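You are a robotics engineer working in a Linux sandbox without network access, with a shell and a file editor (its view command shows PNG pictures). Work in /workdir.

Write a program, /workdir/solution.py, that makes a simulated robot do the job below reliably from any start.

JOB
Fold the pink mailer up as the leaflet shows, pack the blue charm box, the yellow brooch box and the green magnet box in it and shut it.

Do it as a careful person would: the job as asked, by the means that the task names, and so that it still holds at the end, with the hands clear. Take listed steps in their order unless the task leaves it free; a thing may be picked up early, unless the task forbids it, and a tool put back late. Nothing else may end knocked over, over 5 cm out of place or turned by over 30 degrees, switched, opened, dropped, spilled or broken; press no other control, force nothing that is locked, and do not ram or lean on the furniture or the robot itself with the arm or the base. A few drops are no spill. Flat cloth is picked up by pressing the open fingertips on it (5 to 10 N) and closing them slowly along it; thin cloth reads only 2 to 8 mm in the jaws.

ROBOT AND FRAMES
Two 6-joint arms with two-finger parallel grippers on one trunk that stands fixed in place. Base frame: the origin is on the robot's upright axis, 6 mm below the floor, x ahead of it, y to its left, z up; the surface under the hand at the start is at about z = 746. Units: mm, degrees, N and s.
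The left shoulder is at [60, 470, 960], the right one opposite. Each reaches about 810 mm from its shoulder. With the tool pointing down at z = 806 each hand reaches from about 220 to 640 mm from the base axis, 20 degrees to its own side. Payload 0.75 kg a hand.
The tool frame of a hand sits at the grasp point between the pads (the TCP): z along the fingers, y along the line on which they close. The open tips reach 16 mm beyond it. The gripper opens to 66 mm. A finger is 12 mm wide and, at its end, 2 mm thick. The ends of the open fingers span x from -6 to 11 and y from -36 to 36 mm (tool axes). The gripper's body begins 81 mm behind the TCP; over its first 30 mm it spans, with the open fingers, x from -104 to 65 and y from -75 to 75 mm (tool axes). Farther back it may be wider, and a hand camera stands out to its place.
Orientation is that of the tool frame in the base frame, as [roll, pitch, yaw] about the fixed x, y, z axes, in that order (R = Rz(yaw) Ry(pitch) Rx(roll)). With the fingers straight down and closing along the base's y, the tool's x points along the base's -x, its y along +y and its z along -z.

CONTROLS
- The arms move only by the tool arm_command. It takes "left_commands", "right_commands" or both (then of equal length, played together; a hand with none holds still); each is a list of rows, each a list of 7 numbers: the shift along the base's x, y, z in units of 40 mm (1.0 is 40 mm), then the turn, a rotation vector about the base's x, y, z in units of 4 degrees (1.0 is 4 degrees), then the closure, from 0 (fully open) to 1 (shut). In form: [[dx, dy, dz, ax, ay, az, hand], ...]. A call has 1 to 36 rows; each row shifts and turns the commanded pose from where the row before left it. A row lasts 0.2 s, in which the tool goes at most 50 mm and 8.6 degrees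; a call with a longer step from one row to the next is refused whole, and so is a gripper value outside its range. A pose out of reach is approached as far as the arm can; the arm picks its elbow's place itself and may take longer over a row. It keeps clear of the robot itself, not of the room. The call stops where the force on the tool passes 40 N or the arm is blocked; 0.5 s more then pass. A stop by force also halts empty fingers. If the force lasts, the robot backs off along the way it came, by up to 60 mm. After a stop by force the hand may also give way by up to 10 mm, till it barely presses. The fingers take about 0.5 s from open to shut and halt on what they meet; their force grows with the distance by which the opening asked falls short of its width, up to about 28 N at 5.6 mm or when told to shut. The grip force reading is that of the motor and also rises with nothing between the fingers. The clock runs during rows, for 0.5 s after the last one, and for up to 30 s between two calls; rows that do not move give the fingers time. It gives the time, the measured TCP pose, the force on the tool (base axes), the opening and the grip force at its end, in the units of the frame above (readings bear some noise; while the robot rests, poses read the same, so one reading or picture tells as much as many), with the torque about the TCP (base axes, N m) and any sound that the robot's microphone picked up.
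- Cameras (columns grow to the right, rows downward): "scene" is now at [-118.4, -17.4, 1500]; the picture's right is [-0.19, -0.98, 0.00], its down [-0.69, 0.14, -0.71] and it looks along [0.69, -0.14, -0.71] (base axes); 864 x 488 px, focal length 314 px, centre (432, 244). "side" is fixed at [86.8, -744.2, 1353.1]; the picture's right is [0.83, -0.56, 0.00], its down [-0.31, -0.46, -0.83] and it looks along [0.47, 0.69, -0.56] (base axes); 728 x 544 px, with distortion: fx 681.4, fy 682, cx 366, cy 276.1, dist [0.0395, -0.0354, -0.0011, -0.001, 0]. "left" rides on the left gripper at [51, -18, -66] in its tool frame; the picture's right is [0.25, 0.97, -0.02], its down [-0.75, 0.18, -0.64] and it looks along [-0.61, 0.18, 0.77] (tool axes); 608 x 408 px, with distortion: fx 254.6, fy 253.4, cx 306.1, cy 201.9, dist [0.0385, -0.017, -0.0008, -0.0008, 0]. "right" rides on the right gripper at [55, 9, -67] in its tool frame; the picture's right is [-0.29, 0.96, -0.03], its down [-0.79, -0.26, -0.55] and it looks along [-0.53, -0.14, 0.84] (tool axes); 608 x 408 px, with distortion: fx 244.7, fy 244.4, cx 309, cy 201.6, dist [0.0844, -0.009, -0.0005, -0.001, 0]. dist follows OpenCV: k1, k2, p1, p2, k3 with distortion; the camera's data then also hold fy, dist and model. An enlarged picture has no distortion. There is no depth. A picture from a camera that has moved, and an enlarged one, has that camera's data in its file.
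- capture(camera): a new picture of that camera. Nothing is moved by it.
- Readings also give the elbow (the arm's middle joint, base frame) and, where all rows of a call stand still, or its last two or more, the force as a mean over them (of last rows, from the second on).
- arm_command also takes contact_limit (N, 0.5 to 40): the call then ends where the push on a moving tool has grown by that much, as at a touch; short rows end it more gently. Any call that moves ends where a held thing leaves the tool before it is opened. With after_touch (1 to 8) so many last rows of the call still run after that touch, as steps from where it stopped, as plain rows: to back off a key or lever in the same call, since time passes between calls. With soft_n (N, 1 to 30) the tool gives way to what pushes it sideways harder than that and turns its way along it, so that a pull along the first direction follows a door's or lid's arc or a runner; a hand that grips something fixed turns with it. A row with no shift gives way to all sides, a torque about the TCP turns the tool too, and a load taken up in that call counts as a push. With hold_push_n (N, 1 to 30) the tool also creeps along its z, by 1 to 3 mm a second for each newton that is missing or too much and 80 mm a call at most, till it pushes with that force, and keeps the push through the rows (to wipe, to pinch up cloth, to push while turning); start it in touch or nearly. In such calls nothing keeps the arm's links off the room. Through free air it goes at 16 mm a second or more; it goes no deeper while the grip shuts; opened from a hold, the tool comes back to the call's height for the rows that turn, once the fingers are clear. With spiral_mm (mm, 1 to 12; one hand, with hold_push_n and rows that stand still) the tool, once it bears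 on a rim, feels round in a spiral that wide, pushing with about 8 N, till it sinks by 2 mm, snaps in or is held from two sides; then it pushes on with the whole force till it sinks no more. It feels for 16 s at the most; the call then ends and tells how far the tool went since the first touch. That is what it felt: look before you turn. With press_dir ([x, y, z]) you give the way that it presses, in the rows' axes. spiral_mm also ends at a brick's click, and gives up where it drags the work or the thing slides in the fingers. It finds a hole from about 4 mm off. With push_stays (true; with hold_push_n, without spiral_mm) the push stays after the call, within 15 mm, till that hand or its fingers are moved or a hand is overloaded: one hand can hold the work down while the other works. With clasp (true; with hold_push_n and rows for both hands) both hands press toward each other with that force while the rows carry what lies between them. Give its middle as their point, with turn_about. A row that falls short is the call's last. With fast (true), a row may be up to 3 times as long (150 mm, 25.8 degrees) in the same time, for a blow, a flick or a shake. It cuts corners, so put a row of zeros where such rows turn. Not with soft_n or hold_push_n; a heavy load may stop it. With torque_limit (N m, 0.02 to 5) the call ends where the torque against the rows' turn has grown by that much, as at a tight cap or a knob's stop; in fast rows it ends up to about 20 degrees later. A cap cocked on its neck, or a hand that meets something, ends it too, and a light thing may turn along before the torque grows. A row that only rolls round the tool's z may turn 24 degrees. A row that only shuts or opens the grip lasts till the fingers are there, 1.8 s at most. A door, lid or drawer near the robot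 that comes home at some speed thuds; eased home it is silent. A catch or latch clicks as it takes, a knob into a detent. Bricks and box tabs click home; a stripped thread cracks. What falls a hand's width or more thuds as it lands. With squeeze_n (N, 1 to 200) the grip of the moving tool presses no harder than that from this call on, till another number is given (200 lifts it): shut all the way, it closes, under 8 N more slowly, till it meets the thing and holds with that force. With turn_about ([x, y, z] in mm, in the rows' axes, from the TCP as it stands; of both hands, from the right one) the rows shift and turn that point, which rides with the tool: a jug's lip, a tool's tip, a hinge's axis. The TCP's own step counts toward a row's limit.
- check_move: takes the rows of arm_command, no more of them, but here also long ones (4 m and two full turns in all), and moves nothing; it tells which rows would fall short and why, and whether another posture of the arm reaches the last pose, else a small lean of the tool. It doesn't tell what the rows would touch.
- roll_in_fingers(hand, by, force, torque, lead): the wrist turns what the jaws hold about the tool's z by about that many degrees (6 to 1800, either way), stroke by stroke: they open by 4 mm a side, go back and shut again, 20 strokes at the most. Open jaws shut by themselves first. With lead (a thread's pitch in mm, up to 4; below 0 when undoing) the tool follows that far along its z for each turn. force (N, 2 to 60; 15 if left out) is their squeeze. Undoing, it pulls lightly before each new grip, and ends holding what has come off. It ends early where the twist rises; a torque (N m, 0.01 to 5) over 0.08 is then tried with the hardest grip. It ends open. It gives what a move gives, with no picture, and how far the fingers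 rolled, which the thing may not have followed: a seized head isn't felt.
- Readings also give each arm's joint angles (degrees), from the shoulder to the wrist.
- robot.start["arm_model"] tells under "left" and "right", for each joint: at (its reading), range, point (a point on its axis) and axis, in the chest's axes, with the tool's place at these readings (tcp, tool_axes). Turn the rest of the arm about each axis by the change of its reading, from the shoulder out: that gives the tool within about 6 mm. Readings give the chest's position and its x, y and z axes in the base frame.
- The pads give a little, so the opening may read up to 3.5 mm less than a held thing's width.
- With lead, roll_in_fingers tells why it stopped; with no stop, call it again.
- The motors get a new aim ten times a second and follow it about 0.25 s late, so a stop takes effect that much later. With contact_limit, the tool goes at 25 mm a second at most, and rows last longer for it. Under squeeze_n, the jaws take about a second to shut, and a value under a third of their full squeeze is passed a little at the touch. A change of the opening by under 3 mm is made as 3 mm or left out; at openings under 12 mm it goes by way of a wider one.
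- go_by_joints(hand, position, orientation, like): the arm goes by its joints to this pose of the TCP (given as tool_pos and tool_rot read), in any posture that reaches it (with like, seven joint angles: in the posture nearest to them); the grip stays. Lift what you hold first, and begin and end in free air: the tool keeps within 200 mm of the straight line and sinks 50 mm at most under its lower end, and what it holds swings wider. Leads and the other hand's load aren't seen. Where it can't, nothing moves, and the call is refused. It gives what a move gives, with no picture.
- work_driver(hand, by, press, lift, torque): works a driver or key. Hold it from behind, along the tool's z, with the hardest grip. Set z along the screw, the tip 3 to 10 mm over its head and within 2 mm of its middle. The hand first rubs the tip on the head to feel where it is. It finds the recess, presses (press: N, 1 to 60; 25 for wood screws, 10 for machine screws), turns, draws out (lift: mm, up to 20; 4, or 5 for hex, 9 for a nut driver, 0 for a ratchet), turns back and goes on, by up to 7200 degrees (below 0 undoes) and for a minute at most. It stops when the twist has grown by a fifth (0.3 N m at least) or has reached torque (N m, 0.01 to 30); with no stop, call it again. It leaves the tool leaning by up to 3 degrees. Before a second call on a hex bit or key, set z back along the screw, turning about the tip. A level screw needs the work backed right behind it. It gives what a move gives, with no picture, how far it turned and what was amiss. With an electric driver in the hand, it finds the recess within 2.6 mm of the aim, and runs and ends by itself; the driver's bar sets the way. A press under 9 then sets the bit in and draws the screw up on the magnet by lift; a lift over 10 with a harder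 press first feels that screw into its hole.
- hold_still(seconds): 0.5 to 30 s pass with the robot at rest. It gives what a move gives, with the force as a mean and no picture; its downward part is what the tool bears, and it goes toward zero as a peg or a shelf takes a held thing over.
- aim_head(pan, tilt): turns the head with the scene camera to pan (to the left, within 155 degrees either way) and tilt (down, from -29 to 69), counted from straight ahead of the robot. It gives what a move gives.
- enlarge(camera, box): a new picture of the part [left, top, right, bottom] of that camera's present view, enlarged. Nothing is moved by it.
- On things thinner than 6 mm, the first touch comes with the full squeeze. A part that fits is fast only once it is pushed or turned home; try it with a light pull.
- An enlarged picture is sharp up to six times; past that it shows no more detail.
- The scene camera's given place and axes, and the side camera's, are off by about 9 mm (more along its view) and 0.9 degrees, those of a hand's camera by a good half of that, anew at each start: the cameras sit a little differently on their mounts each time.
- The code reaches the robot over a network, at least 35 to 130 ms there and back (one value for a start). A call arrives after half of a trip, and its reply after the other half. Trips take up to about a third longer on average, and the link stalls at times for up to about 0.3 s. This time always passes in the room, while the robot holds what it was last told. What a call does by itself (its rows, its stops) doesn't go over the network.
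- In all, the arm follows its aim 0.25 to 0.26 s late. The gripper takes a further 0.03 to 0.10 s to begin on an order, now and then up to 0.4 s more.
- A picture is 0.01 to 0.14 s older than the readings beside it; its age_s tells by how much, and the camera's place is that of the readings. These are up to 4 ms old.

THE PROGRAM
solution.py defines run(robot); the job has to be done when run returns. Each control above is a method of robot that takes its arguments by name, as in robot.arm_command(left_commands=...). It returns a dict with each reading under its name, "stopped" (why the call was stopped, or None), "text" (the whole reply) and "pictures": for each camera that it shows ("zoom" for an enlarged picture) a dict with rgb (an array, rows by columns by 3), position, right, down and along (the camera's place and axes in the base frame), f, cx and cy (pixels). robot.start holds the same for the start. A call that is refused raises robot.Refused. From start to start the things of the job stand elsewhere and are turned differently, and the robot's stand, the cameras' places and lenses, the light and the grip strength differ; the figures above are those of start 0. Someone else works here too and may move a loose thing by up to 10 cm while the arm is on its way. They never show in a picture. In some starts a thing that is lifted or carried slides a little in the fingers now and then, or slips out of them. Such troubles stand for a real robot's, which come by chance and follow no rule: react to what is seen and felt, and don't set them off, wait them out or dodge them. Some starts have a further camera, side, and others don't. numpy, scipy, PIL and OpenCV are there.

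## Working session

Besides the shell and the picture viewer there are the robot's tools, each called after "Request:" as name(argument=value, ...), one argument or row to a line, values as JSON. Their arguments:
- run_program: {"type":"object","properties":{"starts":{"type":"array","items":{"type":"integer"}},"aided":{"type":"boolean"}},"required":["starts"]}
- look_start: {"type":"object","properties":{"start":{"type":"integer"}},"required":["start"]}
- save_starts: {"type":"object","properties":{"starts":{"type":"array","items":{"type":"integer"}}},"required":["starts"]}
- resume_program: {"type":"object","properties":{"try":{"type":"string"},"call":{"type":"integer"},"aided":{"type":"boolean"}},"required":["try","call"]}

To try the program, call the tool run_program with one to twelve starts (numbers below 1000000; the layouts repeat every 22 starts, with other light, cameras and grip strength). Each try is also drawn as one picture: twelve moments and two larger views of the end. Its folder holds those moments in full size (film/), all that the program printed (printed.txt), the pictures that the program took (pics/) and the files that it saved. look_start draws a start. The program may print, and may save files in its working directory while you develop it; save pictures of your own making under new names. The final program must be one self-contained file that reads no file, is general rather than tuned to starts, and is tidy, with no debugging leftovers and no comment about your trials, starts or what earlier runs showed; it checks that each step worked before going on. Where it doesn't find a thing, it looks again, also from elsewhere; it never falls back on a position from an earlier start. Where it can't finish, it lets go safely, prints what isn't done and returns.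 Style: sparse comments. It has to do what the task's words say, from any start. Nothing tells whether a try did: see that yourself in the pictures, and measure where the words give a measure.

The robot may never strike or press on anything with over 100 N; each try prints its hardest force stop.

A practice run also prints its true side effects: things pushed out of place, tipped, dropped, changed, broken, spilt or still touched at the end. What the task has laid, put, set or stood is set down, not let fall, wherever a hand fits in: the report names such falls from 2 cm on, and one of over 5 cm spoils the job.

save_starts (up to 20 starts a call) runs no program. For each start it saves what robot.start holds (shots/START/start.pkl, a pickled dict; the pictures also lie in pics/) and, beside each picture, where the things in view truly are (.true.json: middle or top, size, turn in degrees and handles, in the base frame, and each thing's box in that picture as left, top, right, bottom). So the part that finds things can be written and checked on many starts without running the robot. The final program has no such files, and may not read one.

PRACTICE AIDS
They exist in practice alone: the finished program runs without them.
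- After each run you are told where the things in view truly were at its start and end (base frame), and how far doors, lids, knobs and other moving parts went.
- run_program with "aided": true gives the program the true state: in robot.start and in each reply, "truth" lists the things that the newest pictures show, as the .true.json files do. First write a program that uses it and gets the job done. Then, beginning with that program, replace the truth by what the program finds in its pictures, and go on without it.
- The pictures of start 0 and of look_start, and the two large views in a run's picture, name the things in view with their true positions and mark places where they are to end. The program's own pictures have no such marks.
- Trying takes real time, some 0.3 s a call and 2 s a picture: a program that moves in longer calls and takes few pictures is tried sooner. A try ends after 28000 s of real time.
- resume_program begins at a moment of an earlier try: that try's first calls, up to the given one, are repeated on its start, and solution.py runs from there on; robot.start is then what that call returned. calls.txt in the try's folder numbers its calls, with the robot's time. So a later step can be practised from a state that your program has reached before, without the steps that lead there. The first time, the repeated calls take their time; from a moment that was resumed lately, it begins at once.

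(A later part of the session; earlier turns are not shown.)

View /workdir/pics/all0.png

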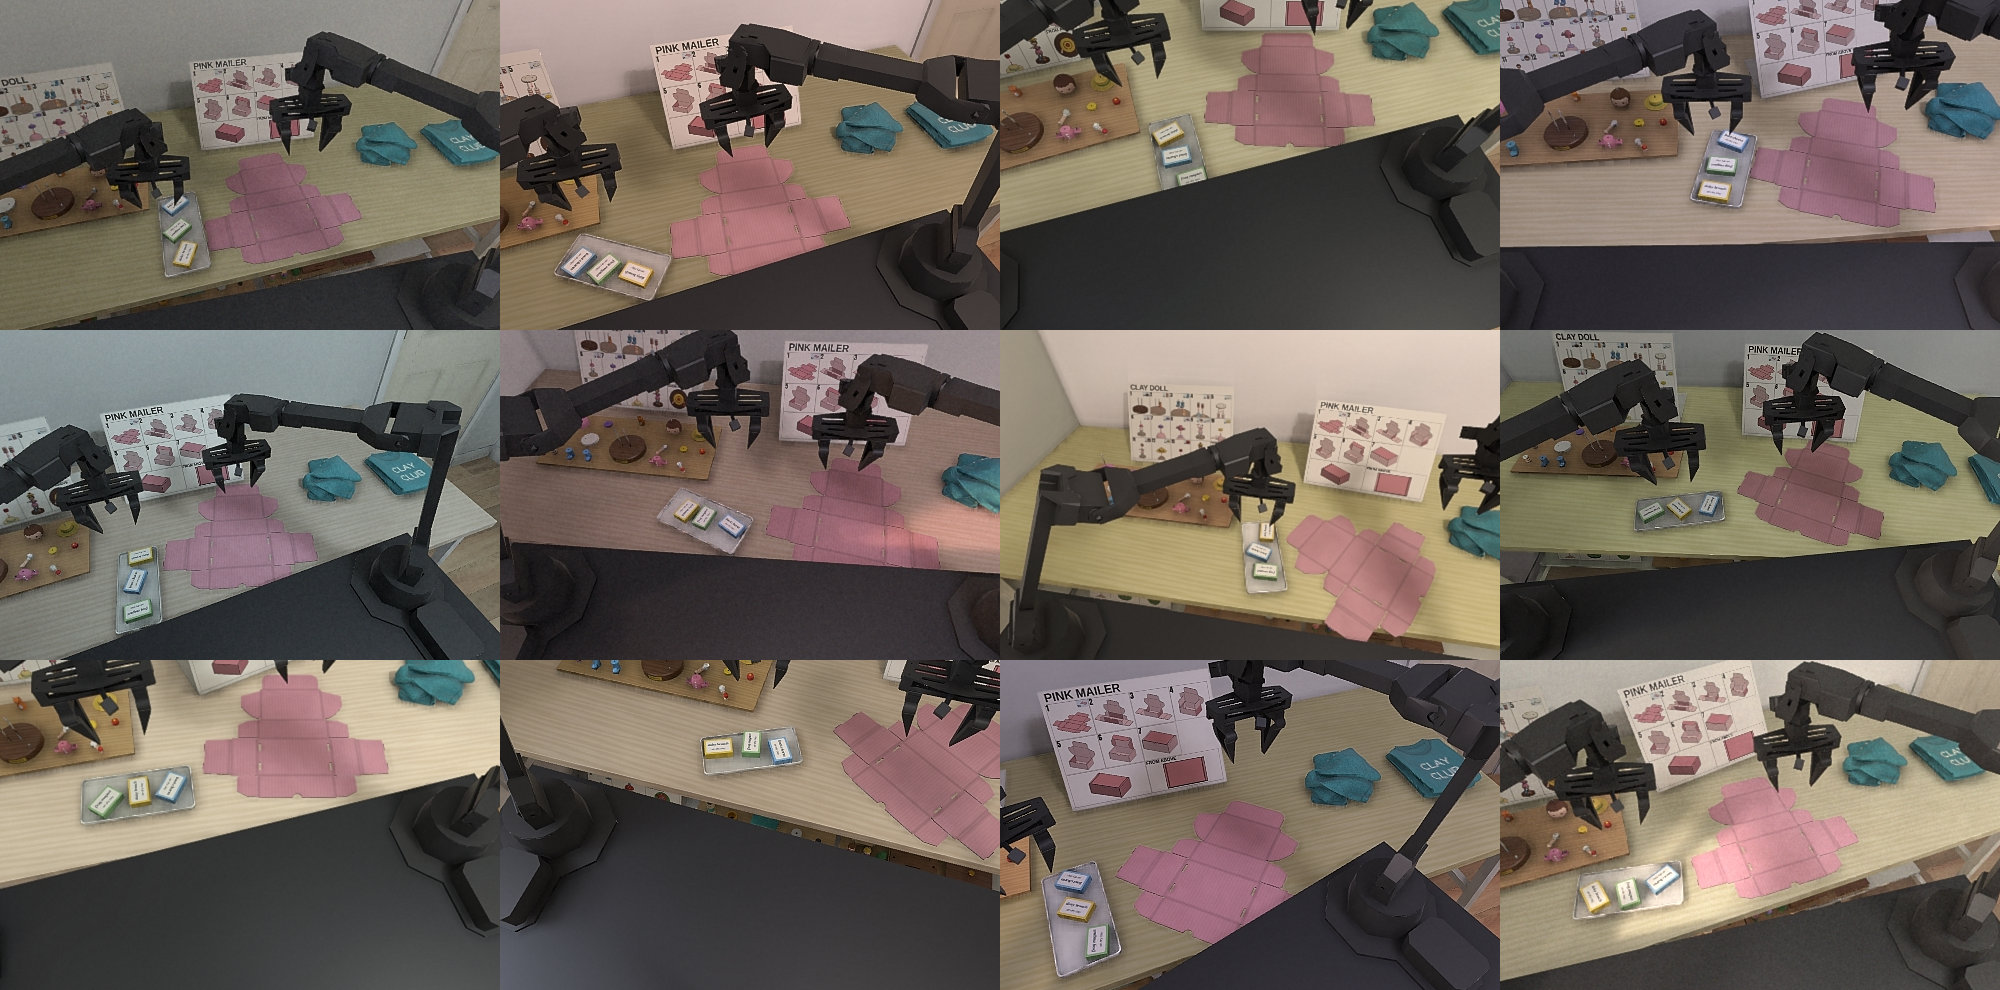

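```bash
cd /workdir; cat > solution.py <<'EOF'
import numpy as np, pickle, json
def run(robot):
    T={}
    def note(r):
        tr=r.get('truth')
        if tr is None: return
        if isinstance(tr,dict): tr=tr['things']
        for t in tr: T[t['name']]=t
    note(robot.start)
    print([m for m in dir(robot) if not m.startswith('_')])
    r=robot.arm_command(left_commands=[[0,1,0.3,0,0,0,0]]*4,right_commands=[[0,-1.2,0.2,0,0,0,0]]*4)
    print(r['text']); print(r.keys(), list(r.get('pictures',{})))
    note(r)
    r=robot.arm_command(right_commands=[[0,-1.2,0.0,0,0,0,0]]*5)
    note(r)
    r=robot.capture(camera='scene'); note(r); print(r.keys()); print(r['text'])
    r=robot.enlarge(camera='scene',box=[360,115,510,225]); note(r)
    print({k:v for k,v in r['pictures']['zoom'].items() if k!='rgb'}, r['pictures']['zoom']['rgb'].shape)
    r=robot.enlarge(camera='side',box=[440,80,728,390]); note(r)
    r=robot.enlarge(camera='side',box=[495,100,625,200]); note(r)
    r=robot.enlarge(camera='side',box=[598,140,728,260]); note(r)
    r=robot.enlarge(camera='side',box=[470,150,650,280]); note(r)
    r=robot.enlarge(camera='scene',box=[370,210,560,345]); note(r)
    r=robot.enlarge(camera='side',box=[200,280,540,544]); note(r)
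    r=robot.enlarge(camera='side',box=[360,280,540,440]); note(r)
    r=robot.enlarge(camera='scene',box=[480,230,560,310]); note(r)
    for n,t in T.items(): print({k:v for k,v in t.items() if k!='box'})
EOF
```

```text
(no output)
```

Request:
run_program(
  starts=[0],
  aided=true,
)

```text
start 0: the program ran to its end; ended at 4 s after 12 calls; force stops 0; side effects: none; picture: runs/003_start0/film.png
truly, at the start (base frame, mm): pink mailer middle [407.0, -212.0, 747.0], turned -87.0 degrees; blue charm box middle [514.0, 93.0, 759.0], turned -51.0 degrees; pink mailer inside top [411.0, -212.0, 749.0], turned -87.0 degrees; yellow brooch box middle [340.0, 71.0, 759.0], turned -22.0 degrees; green magnet box middle [420.0, 90.0, 759.0], turned 131.0 degrees; white order tray middle [423.0, 79.0, 752.0], turned -85.0 degrees; pink mailer left inner wall middle [397.0, -18.0, 747.0], turned to 0.0 degrees (shut 90.0, open 0.0); pink mailer left wall top middle [398.0, -52.0, 747.0], turned to 0.0 degrees (shut 90.0, open 0.0); pink mailer left outer wall middle [400.0, -87.0, 747.0], turned to -0.0 degrees (shut 90.0, open 0.0); pink mailer left front ear middle [314.0, -102.0, 747.0], turned to -0.0 degrees (shut 90.0, open 0.0); pink mailer front wall middle [320.0, -217.0, 747.0], turned to 0.0 degrees (shut 90.0, open 0.0); pink mailer left back ear middle [487.0, -92.0, 747.0], turned to 0.0 degrees (shut 90.0, open 0.0); apple doll arm middle [542.0, 261.0, 767.0], turned -87.0 degrees; pink mailer right front ear middle [327.0, -332.0, 747.0], turned to -0.0 degrees (shut 90.0, open 0.0); pink mailer right outer wall middle [414.0, -337.0, 747.0], turned to -0.0 degrees (shut 90.0, open 0.0); pink mailer back wall middle [495.0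, -207.0, 747.0], turned to -0.0 degrees (shut 90.0, open 0.0)
truly, at the end (base frame, mm): pink mailer middle [407.0, -212.0, 747.0], turned -87.0 degrees; blue charm box middle [514.0, 93.0, 759.0], turned -51.0 degrees; pink mailer inside top [411.0, -212.0, 749.0], turned -87.0 degrees; yellow brooch box middle [340.0, 71.0, 759.0], turned -22.0 degrees; green magnet box middle [420.0, 90.0, 759.0], turned 131.0 degrees; apple doll arm middle [542.0, 261.0, 767.0], turned -87.0 degrees; pink doll bodice middle [549.0, 336.0, 771.0], turned -87.0 degrees; white order tray middle [423.0, 79.0, 752.0], turned -85.0 degrees; red hat flower middle [618.0, 217.0, 763.0], turned -87.0 degrees; plain doll arm middle [603.0, 347.0, 764.0], turned -87.0 degrees; yellow doll collar middle [619.0, 279.0, 761.0], turned -87.0 degrees; pink mailer left inner wall middle [397.0, -18.0, 747.0], turned to 0.0 degrees (shut 90.0, open 0.0); round doll plinth middle [585.0, 451.0, 804.0], turned -87.0 degrees; pink mailer left wall top middle [398.0, -52.0, 747.0], turned to 0.0 degrees (shut 90.0, open 0.0); doll work board middle [618.0, 453.0, 755.0], turned -87.0 degrees; doll head middle [696.0, 335.0, 784.0], turned -87.0 degrees
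truly, parts that move: pink mailer left inner wall turns from 90 (shut) to 0 (open) degrees: 0 at the start, 0 to 0 on the way, 0 at the end; pink mailer left wall top turns from 90 (shut) to 0 (open) degrees: 0 at the start, 0 to 0 on the way, 0 at the end; pink mailer left outer wall turns from 90 (shut) to 0 (open) degrees: -0 at the start, -0 to -0 on the way, -0 at the end; pink mailer left front ear turns from 90 (shut) to 0 (open) degrees: -0 at the start, -0 to -0 on the way, -0 at the end; pink mailer front wall turns from 90 (shut) to 0 (open) degrees: 0 at the start, 0 to 0 on the way, 0 at the end; pink mailer left back ear turns from 90 (shut) to 0 (open) degrees: 0 at the start, 0 to 0 on the way, 0 at the end; pink mailer right front ear turns from 90 (shut) to 0 (open) degrees: -0 at the start, -0 to -0 on the way, -0 at the end; pink mailer right outer wall turns from 90 (shut) to 0 (open) degrees: -0 at the start, -0 to -0 on the way, -0 at the end
xis': [1.0, 0.06, 0.0], 'pivot': [491.0, -117.0, 747.0], 'now': 0.0, 'shut_open': [90.0, 0.0]}
{'name': 'apple doll arm', 'centre': [542.0, 261.0, 767.0], 'size': [32.0, 40.0, 20.0], 'yaw': -87.0, 'tilt': 0, 'foot_top_z': [757.0, 777.0]}
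{'name': 'pink mailer right front ear', 'centre': [327.0, -332.0, 747.0], 'handles': [[332.0, -351.0, 747.0]], 'moves': 'turns', 'axis': [-1.0, -0.06, 0.0], 'pivot': [324.0, -307.0, 747.0], 'now': -0.0, 'shut_open': [90.0, 0.0]}
{'name': 'pink mailer right outer wall', 'centre': [414.0, -337.0, 747.0], 'moves': 'turns', 'axis': [-1.0, -0.06, 0.0], 'pivot': [412.0, -305.0, 747.0], 'now': -0.0, 'shut_open': [90.0, 0.0]}
{'name': 'pink mailer back wall', 'centre': [495.0, -207.0, 747.0], 'moves': 'turns', 'axis': [0.06, -1.0, 0.0], 'pivot': [464.0, -209.0, 747.0], 'now': -0.0, 'shut_open': [90.0, 0.0]}
{'name': 'pink doll bodice', 'centre': [549.0, 336.0, 771.0], 'size': [57.0, 25.0, 28.0], 'yaw': -87.0, 'tilt': 0, 'foot_top_z': [757.0, 785.0]}
{'name': 'pink mailer right inner wall', 'centre': [418.0, -406.0, 747.0], 'handles': [[419.0, -429.0, 747.0]], 'moves': 'turns', 'axis': [-1.0, -0.06, 0.0], 'pivot': [416.0, -375.0, 747.0], 'now': 0.0, 'shut_open': [90.0, 0.0]}
{'name': 'pink mailer right wall top', 'centre': [416.0, -372.0, 747.0], 'moves': 'turns', 'axis': [-1.0, -0.06, 0.0], 'pivot': [416.0, -368.0, 747.0], 'now': 0.0, 'shut_open': [90.0, 0.0]}
{'name': 'red hat flower', 'centre': [618.0, 217.0, 763.0], 'size': [18.0, 18.0, 11.0], 'yaw': -87.0, 'tilt': 0, 'foot_top_z': [757.0, 768.0]}
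{'name': 'yellow doll collar', 'centre': [619.0, 279.0, 761.0], 'size': [27.0, 27.0, 8.0], 'yaw': -87.0, 'tilt': 0, 'foot_top_z': [757.0, 765.0]}
{'name': 'plain doll arm', 'centre': [603.0, 347.0, 764.0], 'size': [31.0, 39.0, 13.0], 'yaw': -87.0, 'tilt': 0, 'foot_top_z': [757.0, 770.0]}
{'name': 'pink mailer right back ear', 'centre': [500.0, -322.0, 747.0], 'handles': [[497.0, -342.0, 747.0]], 'moves': 'turns', 'axis': [-1.0, -0.06, 0.0], 'pivot': [501.0, -297.0, 747.0], 'now': 0.0, 'shut_open': [90.0, 0.0]}
{'name': 'round doll plinth', 'centre': [585.0, 451.0, 804.0], 'size': [114.0, 114.0, 93.0], 'yaw': -87.0, 'tilt': 0, 'foot_top_z': [757.0, 850.0]}
{'name': 'doll work board', 'centre': [618.0, 453.0, 755.0], 'size': [547.0, 236.0, 19.0], 'yaw': -87.0, 'tilt': 0, 'foot_top_z': [746.0, 765.0]}
{'name': 'doll head', 'centre': [696.0, 335.0, 784.0], 'size': [48.0, 45.0, 54.0], 'yaw': -87.0, 'tilt': 0, 'foot_top_z': [757.0, 811.0]}
```

```bash
cd /workdir; ls -R runs/003_start0 | head -60; cat runs/003_start0/calls.txt | cut -c1-200; head -40 runs/003_start0/printed.txt | cut -c1-600
```

```text
runs/003_start0:
calls.txt
film
film.png
pics
printed.txt
solution.py

runs/003_start0/film:
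00_0s.png
01_0s.png
02_0s.png
03_3s.png
04_3s.png
05_3s.png
06_3s.png
07_3s.png
08_3s.png
09_4s.png
10_4s.png
11_4s.png

runs/003_start0/pics:
000_left.json
000_left.png
000_right.json
000_right.png
000_scene.json
000_scene.png
000_side.json
000_side.png
003_scene.json
003_scene.png
004_zoom.json
004_zoom.png
005_zoom.json
005_zoom.png
006_zoom.json
006_zoom.png
007_zoom.json
007_zoom.png
008_zoom.json
008_zoom.png
009_zoom.json
009_zoom.png
010_zoom.json
010_zoom.png
011_zoom.json
011_zoom.png
012_zoom.json
012_zoom.png
1 1.4 s arm_command
2 2.9 s arm_command
3 3.0 s capture
4 3.1 s enlarge
5 3.1 s enlarge
6 3.2 s enlarge
7 3.2 s enlarge
8 3.3 s enlarge
9 3.4 s enlarge
10 3.4 s enlarge
11 3.5 s enlarge
12 3.5 s enlarge
['Refused', 'start']
time: 1.4
left_tool_pos: [346.0, 251.9, 1027.9]
left_tool_rot: [179.5, -0.8, 179.9]
left_force: [7.3, -6.4, 0.9]
left_moment: [-0.16, -0.31, 0.0]
left_grip_width: 65.9
left_finger_force: 0.1
left_joint angles: [37.2, 1.0, 0.0, 95.0, 0.1, 85.0, 37.1]
left_elbow: [112.0, 430.8, 1259.0]
right_tool_pos: [360.9, -407.5, 1098.6]
right_tool_rot: [-179.7, -0.9, -179.9]
right_force: [10.0, 2.1, 5.2]
right_moment: [0.01, -0.19, -0.02]
right_grip_width: 65.9
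right_finger_force: 0.0
right_joint angles: [11.8, -8.9, 0.0, 92.6, -0.1, 97.3, 11.7]
right_elbow: [72.1, -466.9, 1265.9]
left joints allow a turn about the tool's z of: [210.0, -130.0]
right joints allow a turn about the tool's z of: [160.0, -180.0]
chest position: [0.1, 0.1, 959.9]
chest axes: [[1.0, 0.0, 0.0], [0.0, 1.0, 0.0], [0.0, 0.0, 1.0]]
head pan, tilt: [-11.1, 45.0]
dict_keys(['stopped', 'text', 'time', 'left_tool_pos', 'left_tool_rot', 'left_force', 'left_moment', 'left_grip_width', 'left_finger_force', 'left_joint angles', 'left_elbow', 'right_tool_pos', 'right_tool_rot', 'right_force', 'right_moment', 'right_grip_width', 'right_finger_force', 'right_joint angles', 'right_elbow', "left joints allow a turn about the tool's z of", "right joints allow a turn about the tool's z of", 'chest position', 'chest axes', 'head pan, tilt', 'truth', 'pictures']) []
dict_keys(['stopped', 'text', 'taken', 'truth', 'pictures'])
taken
{'position': array([-118.4,  -17.4, 1500. ]), 'right': array([-0.1924, -0.9813,  0.    ]), 'down': array([-0.6945,  0.1362, -0.7065]), 'along': array([ 0.6933, -0.1359, -0.7077]), 'f': 1393.3, 'cx': 418.7, 'cy': 572.3, 'age_s': 0.034} (488, 864, 3)
{'name': 'pink mailer', 'centre': [407.0, -212.0, 747.0], 'size': [186.0, 113.0, 3.0], 'yaw': -87.0, 'tilt': 0, 'foot_top_z': [746.0, 749.0]}
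{'name': 'blue charm box', 'centre': [514.0, 93.0, 759.0], 'size': [68.0, 44.0, 17.0], 'yaw': -51.0, 'tilt': 0, 'foot_top_z': [750.0, 767.0]}
{'name': 'pink mailer inside', 'top': [411.0, -212.0, 749.0], 'size': [142.0, 86.0], 'yaw': -87.0}
{'name': 'yellow brooch box', 'centre': [340.0, 71.0, 759.0], 'size': [68.0, 44.0, 17.0], 'yaw': -22.0, 'tilt': 0, 'foot_top_z': [750.0, 767.0]}
{'name': 'green magnet box', 'centre': [420.0, 90.0, 759.0], 'size': [68.0, 44.0, 17.0], 'yaw': 131.0, 'tilt': 0, 'foot_top_z': [750.0, 767.0]}
{'name': 'white order tray', 'centre': [423.0, 79.0, 752.0], 'size': [116.0, 266.0, 13.0], 'yaw': -85.0, 'tilt': 0, 'foot_top_z': [746.0, 759.0]}
{'name': 'pink mailer left inner wall', 'centre': [397.0, -18.0, 747.0], 'handles': [[395.0, 5.0, 747.0]], 'moves': 'turns', 'axis': [1.0, 0.06, 0.0], 'pivot': [398.0, -49.0, 747.0], 'now': 0.0, 'shut_open': [90.0, 0.0]}
{'name': 'pink mailer left wall top', 'centre': [398.0, -52.0, 747.0], 'moves': 'turns', 'axis': [1.0, 0.06, 0.0], 'pivot': [399.0, -56.0, 747.0], 'now': 0.0, 'shut_open': [90.0, 0.0]}
{'name': 'pink mailer left outer wall', 'centre': [400.0, -87.0, 747.0], 'moves': 'turns', 'axis': [1.0, 0.06, 0.0], 'pivot': [402.0, -119.0, 747.0], 'now': -0.0, 'shut_open': [90.0, 0.0]}
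{'name': 'pink mailer left front ear', 'centre': [314.0, -102.0, 747.0], 'handles': [[317.0, -82.0, 747.0]], 'moves': 'turns', 'axis': [1.0, 0.06, 0.0], 'pivot': [314.0, -127.0, 747.0], 'now': -0.0, 'shut_open': [90.0, 0.0]}
{'name': 'pink mailer front wall', 'centre': [320.0, -217.0, 747.0], 'moves': 'turns', 'axis': [-0.06, 1.0, 0.0], 'pivot': [351.0, -215.0, 747.0], 'now': 0.0, 'shut_open': [90.0, 0.0]}
{'name': 'pink mailer left back ear', 'centre': [487.0, -92.0, 747.0], 'handles': [[483.0, -73.0, 747.0]], 'moves': 'turns', 'axis': [1.0, 0.06, 0.0], 'pivot': [491.0, -117.0, 747.0], 'now': 0.0, 'shut_open': [90.0, 0.0]}
{'name': 'apple doll arm', 'centre': [542.0, 261.0, 767.0], 'size': [32.0, 40.0, 20.0], 'yaw': -87.0, 'tilt': 0, 'foot_top_z': [757.0, 777.0]}
```

View /workdir/runs/003_start0/pics/004_zoom.png

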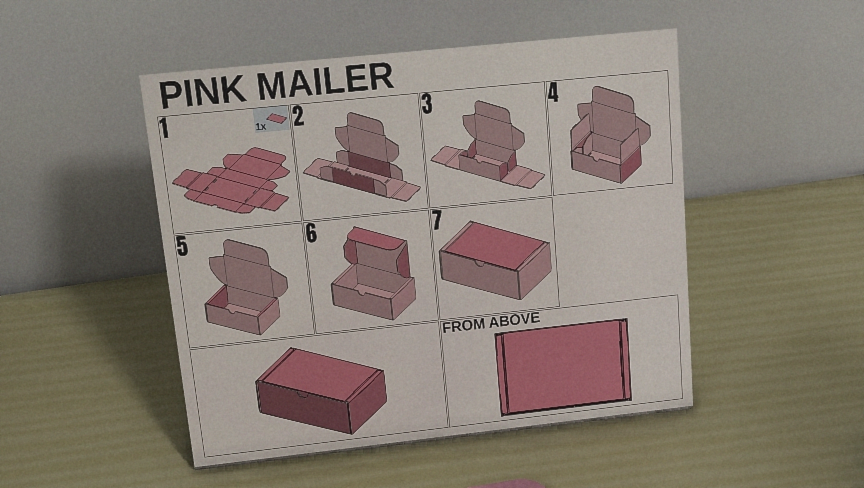

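View /workdir/runs/003_start0/pics/006_zoom.png

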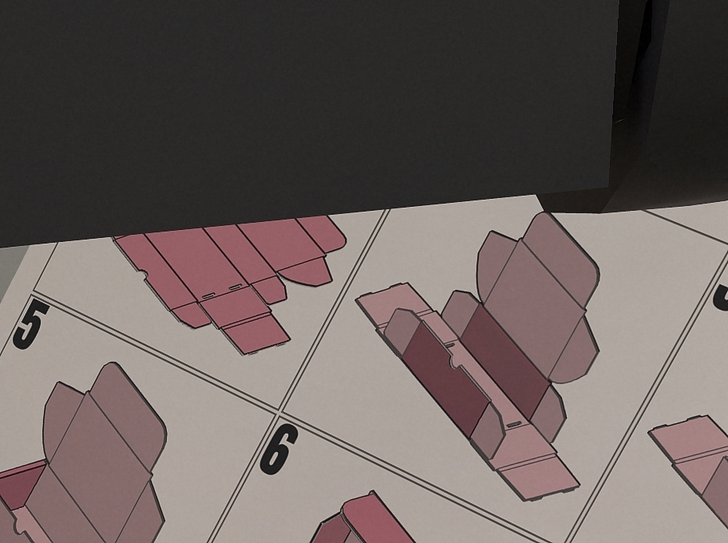

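View /workdir/runs/003_start0/pics/007_zoom.png

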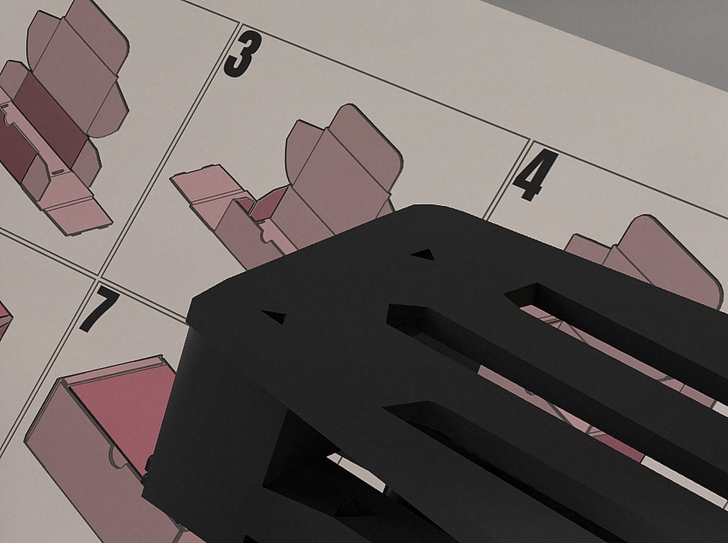

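View /workdir/runs/003_start0/pics/008_zoom.png

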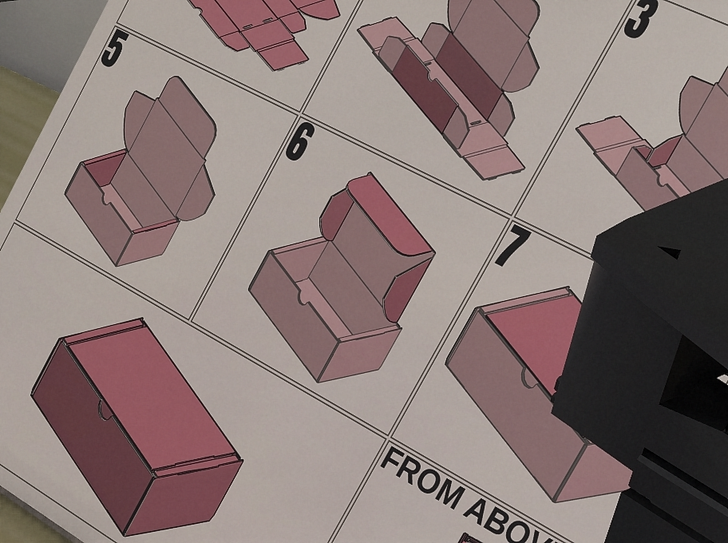

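View /workdir/runs/003_start0/pics/009_zoom.png

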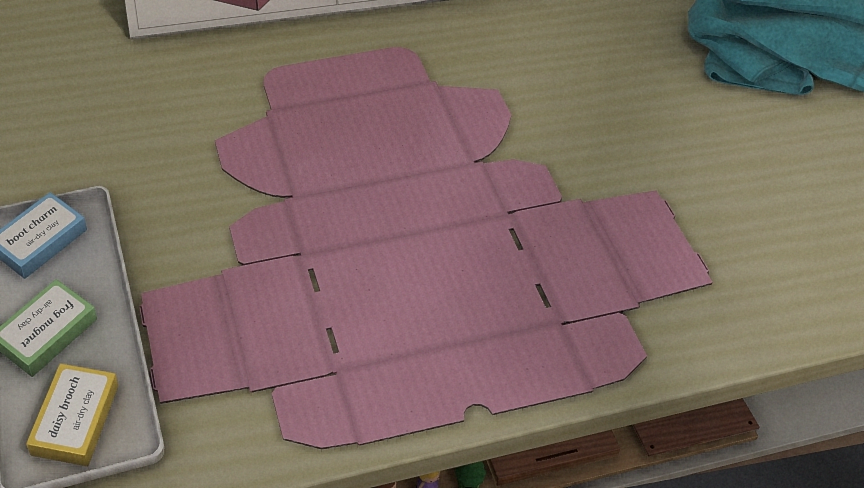

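View /workdir/runs/003_start0/film.png

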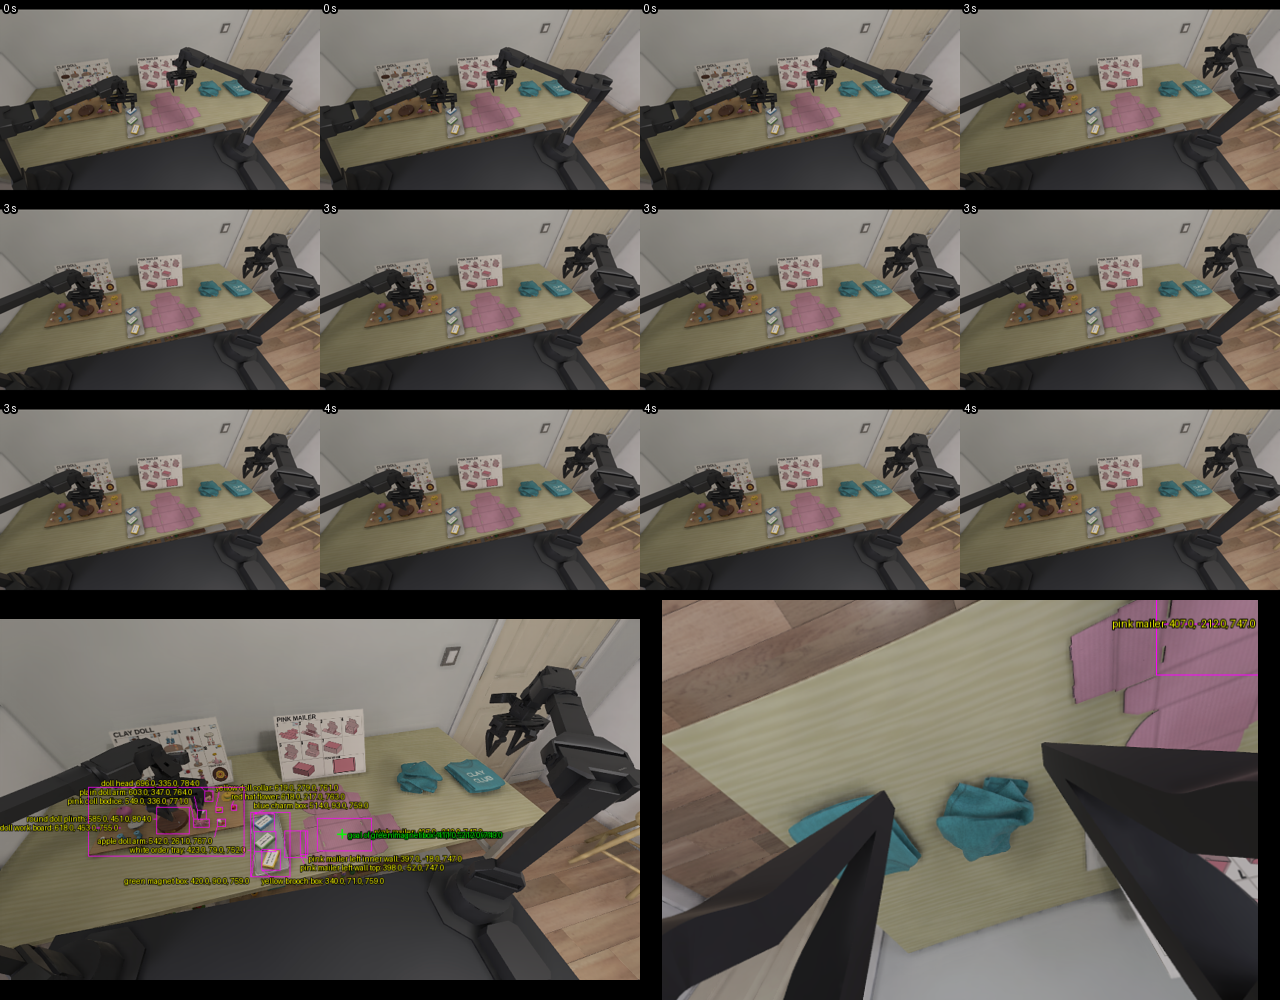

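```bash
cd /workdir; python3 -c "
import pkgutil,sys
print([m.name for m in pkgutil.iter_modules() if 'site-packages' in str(m.module_finder)])
import cv2,scipy,numpy; print(cv2.__version__,scipy.__version__,numpy.__version__)"; which gcc g++ cc clang; python3 - <<'EOF'
import json,glob,numpy as np,collections
A=collections.defaultdict(list)
for s in range(22):
    T={}
    for f in glob.glob(f'/workdir/shots/{s}/pics/*.true.json'):
        for t in json.load(open(f))['things']: T[t['name']]=t
    m=T['pink mailer']; a=np.radians(m['yaw']+90); R=np.array([[np.cos(a),-np.sin(a),0],[np.sin(a),np.cos(a),0],[0,0,1]])
    for n,t in T.items():
        if 'pivot' in t:
            A[n].append(np.r_[(np.array(t['centre'])-m['centre'])@R,(np.array(t['pivot'])-m['centre'])@R,t['now'],(np.array(t.get('handles',[m['centre']])[0])-m['centre'])@R])
for n,v in A.items(): print(n,len(v),np.round(np.mean(v,0),1),np.round(np.std(v,0),1)[[0,1,3,4,6]])
EOF
```

```text
['OpenGL', 'PIL', 'absl', 'etils', 'fsspec', 'glfw', 'importlib_resources', 'mujoco', 'numpy', 'scipy', 'typing_extensions', 'zipp']
4.12.0 1.16.1 2.3.5
pink mailer left inner wall 15 [-1.000e-01  1.942e+02  0.000e+00 -2.000e-01  1.632e+02  0.000e+00
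  0.000e+00 -2.000e-01  2.174e+02  0.000e+00] [1.  0.4 0.9 0.4 0. ]
pink mailer left wall top 15 [-1.000e-01  1.601e+02  0.000e+00 -0.000e+00  1.563e+02  0.000e+00
  0.000e+00  0.000e+00  0.000e+00  0.000e+00] [0.8 0.4 0.8 0.2 0. ]
pink mailer left outer wall 16 [-1.000e-01  1.251e+02  0.000e+00 -1.000e-01  9.320e+01  0.000e+00
  0.000e+00  0.000e+00  0.000e+00  0.000e+00] [0.5 0.4 0.6 0.3 0. ]
pink mailer left front ear 16 [-86.7 114.9   0.  -88.8  89.8   0.    0.  -82.8 134.3   0. ] [0.7 0.6 0.6 0.5 0. ]
pink mailer front wall 21 [-87.7  -0.    0.  -56.6   0.1   0.    0.    0.    0.    0. ] [0.4 0.5 0.4 0.4 0. ]
pink mailer left back ear 16 [ 86.6 115.    0.   88.7  89.9   0.    0.   82.7 134.5   0. ] [0.6 0.5 0.5 0.6 0. ]
pink mailer right front ear 18 [ -86.6 -114.9    0.   -88.6  -89.8    0.     0.   -82.6 -134.2    0. ] [0.6 0.7 0.5 0.6 0. ]
pink mailer right outer wall 22 [-0.000e+00 -1.249e+02  0.000e+00 -1.000e-01 -9.330e+01  0.000e+00
  0.000e+00  0.000e+00  0.000e+00  0.000e+00] [0.7 0.3 0.5 0.4 0. ]
pink mailer back wall 21 [88.1  0.   0.  56.4 -0.   0.   0.   0.   0.   0. ] [0.4 0.6 0.4 0.4 0. ]
pink mailer right wall top 14 [  -0.  -159.8    0.     0.2 -156.3    0.     0.     0.     0.     0. ] [0.6 0.4 0.6 0.3 0. ]
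pink mailer right back ear 12 [  86.6 -114.7    0.    88.8  -89.7    0.     0.    82.9 -134.3    0. ] [0.6 0.6 0.7 0.6 0. ]
pink mailer right inner wall 8 [   0.4 -194.3    0.     0.4 -163.     0.     0.     0.5 -217.3    0. ] [0.8 0.2 0.7 0.3 0. ]
pink mailer lid 7 [174.2  -0.4   0.  119.4  -0.3   0.    0.    0.    0.    0. ] [0.4 0.7 0.3 0.5 0. ]
pink mailer left lid wing 4 [174.9 105.1   0.  173.   81.9   0.    0.  186.6 127.7   0. ] [0.3 0.6 0.6 0.7 0. ]
pink mailer tuck flap 2 [257.4  -0.6   0.  229.2  -0.6   0.    0.  277.3  -0.7   0. ] [0.2 0.9 0.1 0.5 0. ]
pink mailer right lid wing 3 [ 174.6 -105.4    0.   173.   -82.1    0.     0.   186.5 -127.9    0. ] [0.5 0.5 0.5 0.4 0. ]which: no gcc in (/usr/local/sbin:/usr/local/bin:/usr/sbin:/usr/bin:/sbin:/bin)
which: no g++ in (/usr/local/sbin:/usr/local/bin:/usr/sbin:/usr/bin:/sbin:/bin)
which: no cc in (/usr/local/sbin:/usr/local/bin:/usr/sbin:/usr/bin:/sbin:/bin)
which: no clang in (/usr/local/sbin:/usr/local/bin:/usr/sbin:/usr/bin:/sbin:/bin)
```

```bash
mkdir -p /workdir/dev; cd /workdir; cat > dev/util.py <<'EOF'
import json,glob,numpy as np,cv2,pickle,os
from PIL import Image
from scipy.spatial.transform import Rotation as Rot
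np.set_printoptions(precision=2,suppress=True,linewidth=170)
def load(p):
    p=p.replace('.png','')
    d=json.load(open(p+'.json'))
    for k in ('position','right','down','along','dist'):
        if k in d: d[k]=np.array(d[k],float)
    d['rgb']=np.array(Image.open(p+'.png').convert('RGB'))
    return d
def last(k=1):
    return sorted(glob.glob('/workdir/runs/*'),key=lambda p:int(os.path.basename(p).split('_')[0]))[-k]
def sheet(ims,out,cols=4,w=480,labels=None):
    ims=[np.array(Image.open(i).convert('RGB')) if isinstance(i,str) else i for i in ims]
    h=max(int(i.shape[0]*w/i.shape[1]) for i in ims)
    rows=(len(ims)+cols-1)//cols
    W=np.zeros((rows*h,cols*w,3),np.uint8)
    for k,i in enumerate(ims):
        j=cv2.resize(i,(w,int(i.shape[0]*w/i.shape[1])),interpolation=cv2.INTER_AREA)
        if labels: cv2.putText(j,str(labels[k]),(4,16),0,0.5,(255,255,0),1,cv2.LINE_AA)
        W[(k//cols)*h:(k//cols)*h+j.shape[0],(k%cols)*w:(k%cols+1)*w]=j
    Image.fromarray(W).save(out)
EOF
cd dev; python3 - <<'EOF'
from util import *
import mujoco; print(mujoco.__version__)
d=load('/workdir/runs/003_start0/pics/009_zoom')
a=np.radians(3.25); R=np.array([[np.cos(a),-np.sin(a),0],[np.sin(a),np.cos(a),0],[0,0,1]])
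S=3
U,V=np.meshgrid(300-np.arange(440*S)/S,240-np.arange(480*S)/S,indexing='ij')
P=np.stack([U,V,0*U],-1)@R.T+[407,-212,749]-d['position']
x=d['cx']+d['f']*(P@d['right'])/(P@d['along']); y=d['cy']+d['f']*(P@d['down'])/(P@d['along'])
im=cv2.remap(d['rgb'],x.astype('f4'),y.astype('f4'),cv2.INTER_CUBIC)
im=np.clip(im*1.5,0,255).astype('u1')
Image.fromarray(im).save('/workdir/pics/rect.png')
EOF
```

```text
3.10.0
```

View /workdir/pics/rect.png

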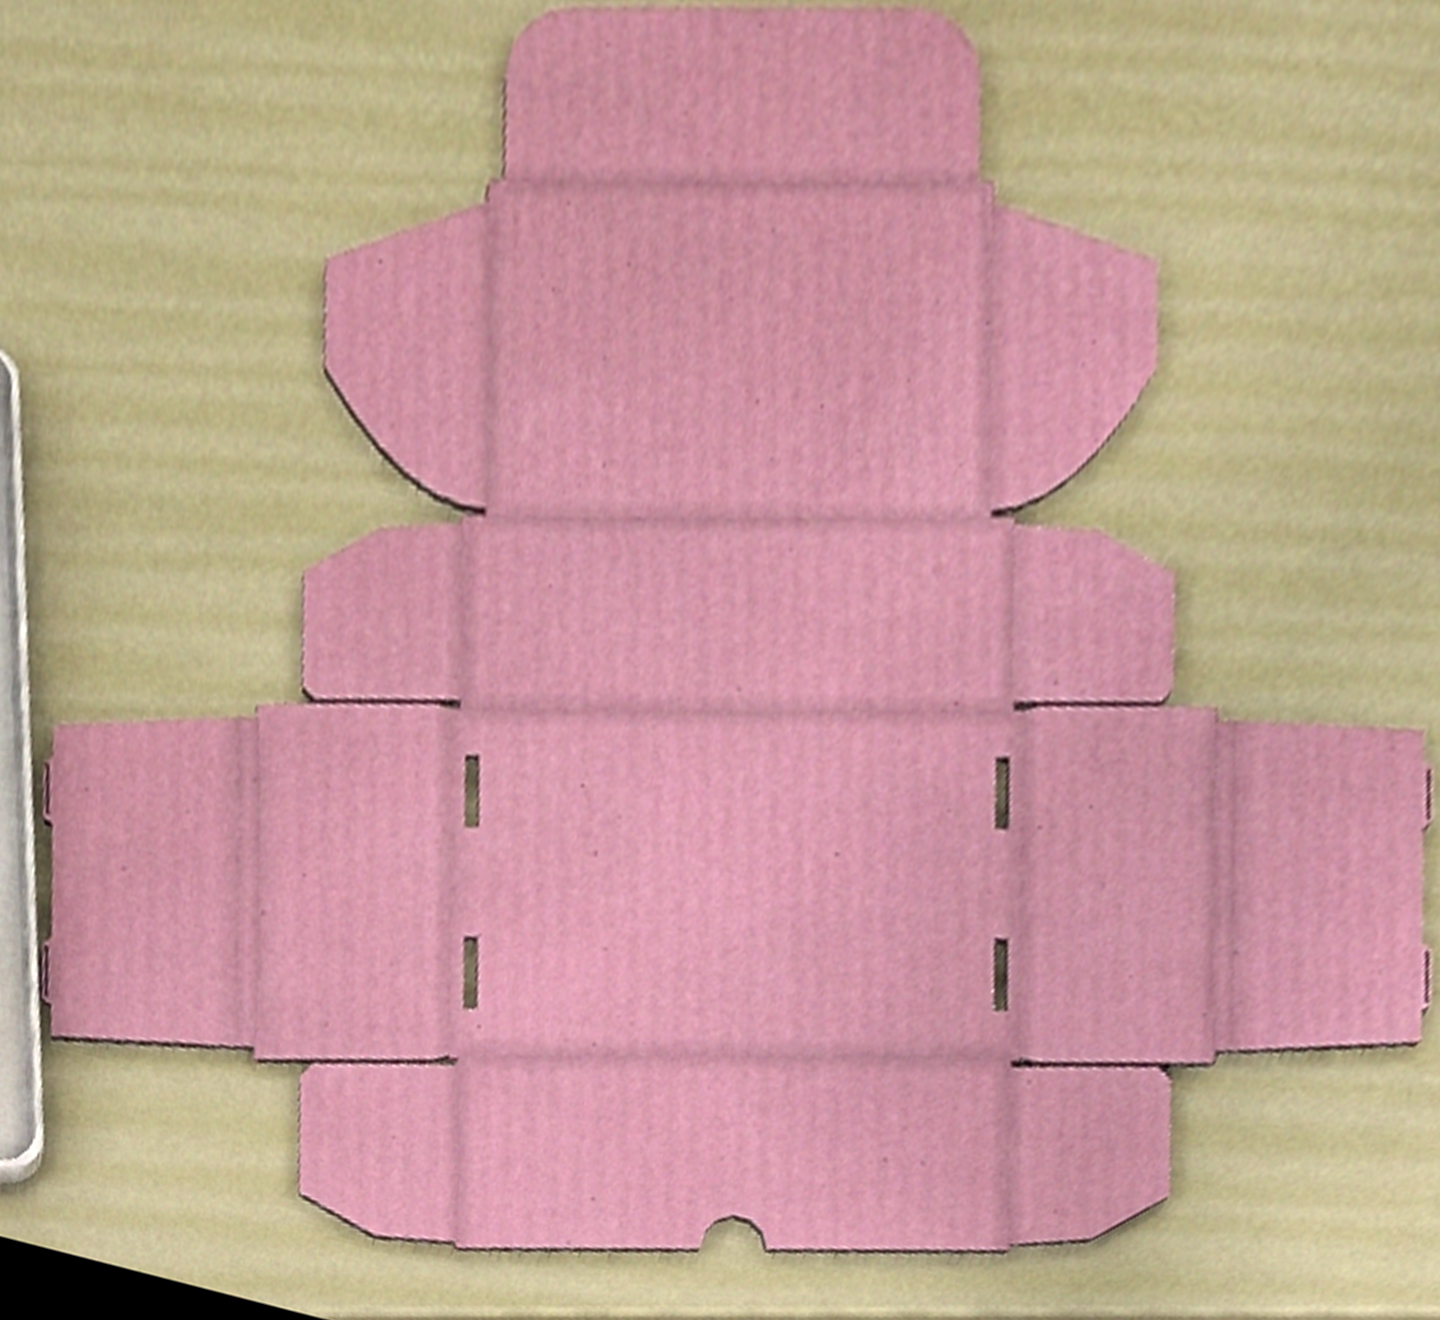

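```bash
cd /workdir; cat > solution.py <<'EOF'
import numpy as np, pickle, json, os
from scipy.spatial.transform import Rotation as Rot
def run(robot):
    print(os.getcwd(), os.listdir('.'), os.path.exists('/workdir/dev'))
    def sh(tag,r): print(tag,r['time'],r['right_tool_pos'],r['right_tool_rot'],r['right_force'],r['right_joint angles'],r['right_grip_width'],r['stopped'])
    sh('s',robot.start)
    def mv(d,n=1,g=0,rot=(0,0,0)):
        r=robot.arm_command(right_commands=[list(np.array(d)/40/n)+list(np.array(rot)/4/n)+[g]]*n); sh(str(d),r); return r
    mv([0,0,-120],4); mv([0,0,0]); mv([0,0,0],5)
    for ax in range(3):
        e=np.eye(3)[ax]
        for i in range(6): mv(3*e)
        for i in range(8): mv(-3*e)
    mv([0,0,100],4)
    r=mv([0,0,0])
    R0=Rot.from_euler('xyz',r['right_tool_rot'],degrees=True)
    p=np.array([270,-100,1120.]); cam=robot.start['pictures']['scene']; d=p-cam['position']; d/=np.linalg.norm(d)
    z=np.array([0.,1,0]); z-=d*(z@d); z/=np.linalg.norm(z)
    for k,x in enumerate([d,np.cross(z,d)]):
        R1=Rot.from_matrix(np.c_[x,np.cross(z,x),z])
        R0=Rot.from_euler('xyz',r['right_tool_rot'],degrees=True)
        r=mv(p-r['right_tool_pos'],30,0,(R1*R0.inv()).as_rotvec(degrees=True))
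        for g in (0,1):
            r=mv([0,0,0],5,g)
            q=np.array(r['right_tool_pos'])-70*z-cam['position']; u=cam['cx']+cam['f']*(q@cam['right'])/(q@cam['along']); v=cam['cy']+cam['f']*(q@cam['down'])/(q@cam['along'])
            robot.enlarge(camera='scene',box=[u-72,v-62,u+72,v+62])
            robot.capture(camera='right')
    open('test.txt','w').write('x')
    print('.'*2500)
EOF
```

```text
(no output)
```

Request:
run_program(
  starts=[0],
)

```text
start 0: the program ran to its end; ended at 58 s after 61 calls; force stops 0; side effects: none; picture: runs/004_start0/film.png
truly, at the start (base frame, mm): pink mailer middle [407.0, -212.0, 747.0], turned -87.0 degrees; blue charm box middle [514.0, 93.0, 759.0], turned -51.0 degrees; pink mailer inside top [411.0, -212.0, 749.0], turned -87.0 degrees; yellow brooch box middle [340.0, 71.0, 759.0], turned -22.0 degrees; green magnet box middle [420.0, 90.0, 759.0], turned 131.0 degrees; white order tray middle [423.0, 79.0, 752.0], turned -85.0 degrees; pink mailer left inner wall middle [397.0, -18.0, 747.0], turned to 0.0 degrees (shut 90.0, open 0.0); pink mailer left wall top middle [398.0, -52.0, 747.0], turned to 0.0 degrees (shut 90.0, open 0.0); pink mailer left outer wall middle [400.0, -87.0, 747.0], turned to -0.0 degrees (shut 90.0, open 0.0); pink mailer left front ear middle [314.0, -102.0, 747.0], turned to -0.0 degrees (shut 90.0, open 0.0); pink mailer front wall middle [320.0, -217.0, 747.0], turned to 0.0 degrees (shut 90.0, open 0.0); pink mailer left back ear middle [487.0, -92.0, 747.0], turned to 0.0 degrees (shut 90.0, open 0.0); apple doll arm middle [542.0, 261.0, 767.0], turned -87.0 degrees; pink mailer right front ear middle [327.0, -332.0, 747.0], turned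 to -0.0 degrees (shut 90.0, open 0.0); pink mailer right outer wall middle [414.0, -337.0, 747.0], turned to -0.0 degrees (shut 90.0, open 0.0); pink mailer back wall middle [495.0, -207.0, 747.0], turned to -0.0 degrees (shut 90.0, open 0.0)
truly, at the end (base frame, mm): pink mailer middle [407.0, -212.0, 747.0], turned -87.0 degrees; blue charm box middle [514.0, 93.0, 759.0], turned -51.0 degrees; pink mailer inside top [411.0, -212.0, 749.0], turned -87.0 degrees; yellow brooch box middle [340.0, 71.0, 759.0], turned -22.0 degrees; green magnet box middle [420.0, 90.0, 759.0], turned 131.0 degrees; white order tray middle [423.0, 79.0, 752.0], turned -85.0 degrees; pink mailer left inner wall middle [397.0, -18.0, 747.0], turned to 0.0 degrees (shut 90.0, open 0.0); pink mailer left wall top middle [398.0, -52.0, 747.0], turned to 0.0 degrees (shut 90.0, open 0.0); pink mailer left outer wall middle [400.0, -87.0, 747.0], turned to -0.0 degrees (shut 90.0, open 0.0); pink mailer left front ear middle [314.0, -102.0, 747.0], turned to -0.0 degrees (shut 90.0, open 0.0); pink mailer left back ear middle [487.0, -92.0, 747.0], turned to 0.0 degrees (shut 90.0, open 0.0); apple doll arm middle [542.0, 261.0, 767.0], turned -87.0 degrees; red hat flower middle [618.0, 217.0, 763.0], turned -87.0 degrees; pink doll bodice middle [549.0, 336.0, 771.0], turned -87.0 degrees; pink mailer left lid wing middle [576.0, -97.0, 747.0], turned to 0.0 degrees (shut 90.0, open 0.0); pink mailer front wall middle [320.0, -217.0, 747.0], turned to 0.0 degrees (shut 90.0, open 0.0)
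truly, parts that move: pink mailer left inner wall turns from 90 (shut) to 0 (open) degrees: 0 at the start, 0 to 0 on the way, 0 at the end; pink mailer left wall top turns from 90 (shut) to 0 (open) degrees: 0 at the start, 0 to 0 on the way, 0 at the end; pink mailer left outer wall turns from 90 (shut) to 0 (open) degrees: -0 at the start, -0 to -0 on the way, -0 at the end; pink mailer left front ear turns from 90 (shut) to 0 (open) degrees: -0 at the start, -0 to -0 on the way, -0 at the end; pink mailer front wall turns from 90 (shut) to 0 (open) degrees: 0 at the start, 0 to 0 on the way, 0 at the end; pink mailer left back ear turns from 90 (shut) to 0 (open) degrees: 0 at the start, 0 to 0 on the way, 0 at the end; pink mailer right front ear turns from 90 (shut) to 0 (open) degrees: -0 at the start, -0 to -0 on the way, -0 at the end; pink mailer right outer wall turns from 90 (shut) to 0 (open) degrees: -0 at the start, -0 to -0 on the way, -0 at the end
..........................................................................................................................................................................................................................................................................................................................................................................................................................................................................................................................................................................................................................................................................................................................................................................................................................................................................................................................................................................................................................................................................................................................................................................................................................................................................................................................................................................................................................................................................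.........................................................................................................................................................................................................................................................................................................................................................................................................................................................................................................................................................................................................................................................................................................................................................................................................................................................................................................................................................................................................................................................................................................................
```

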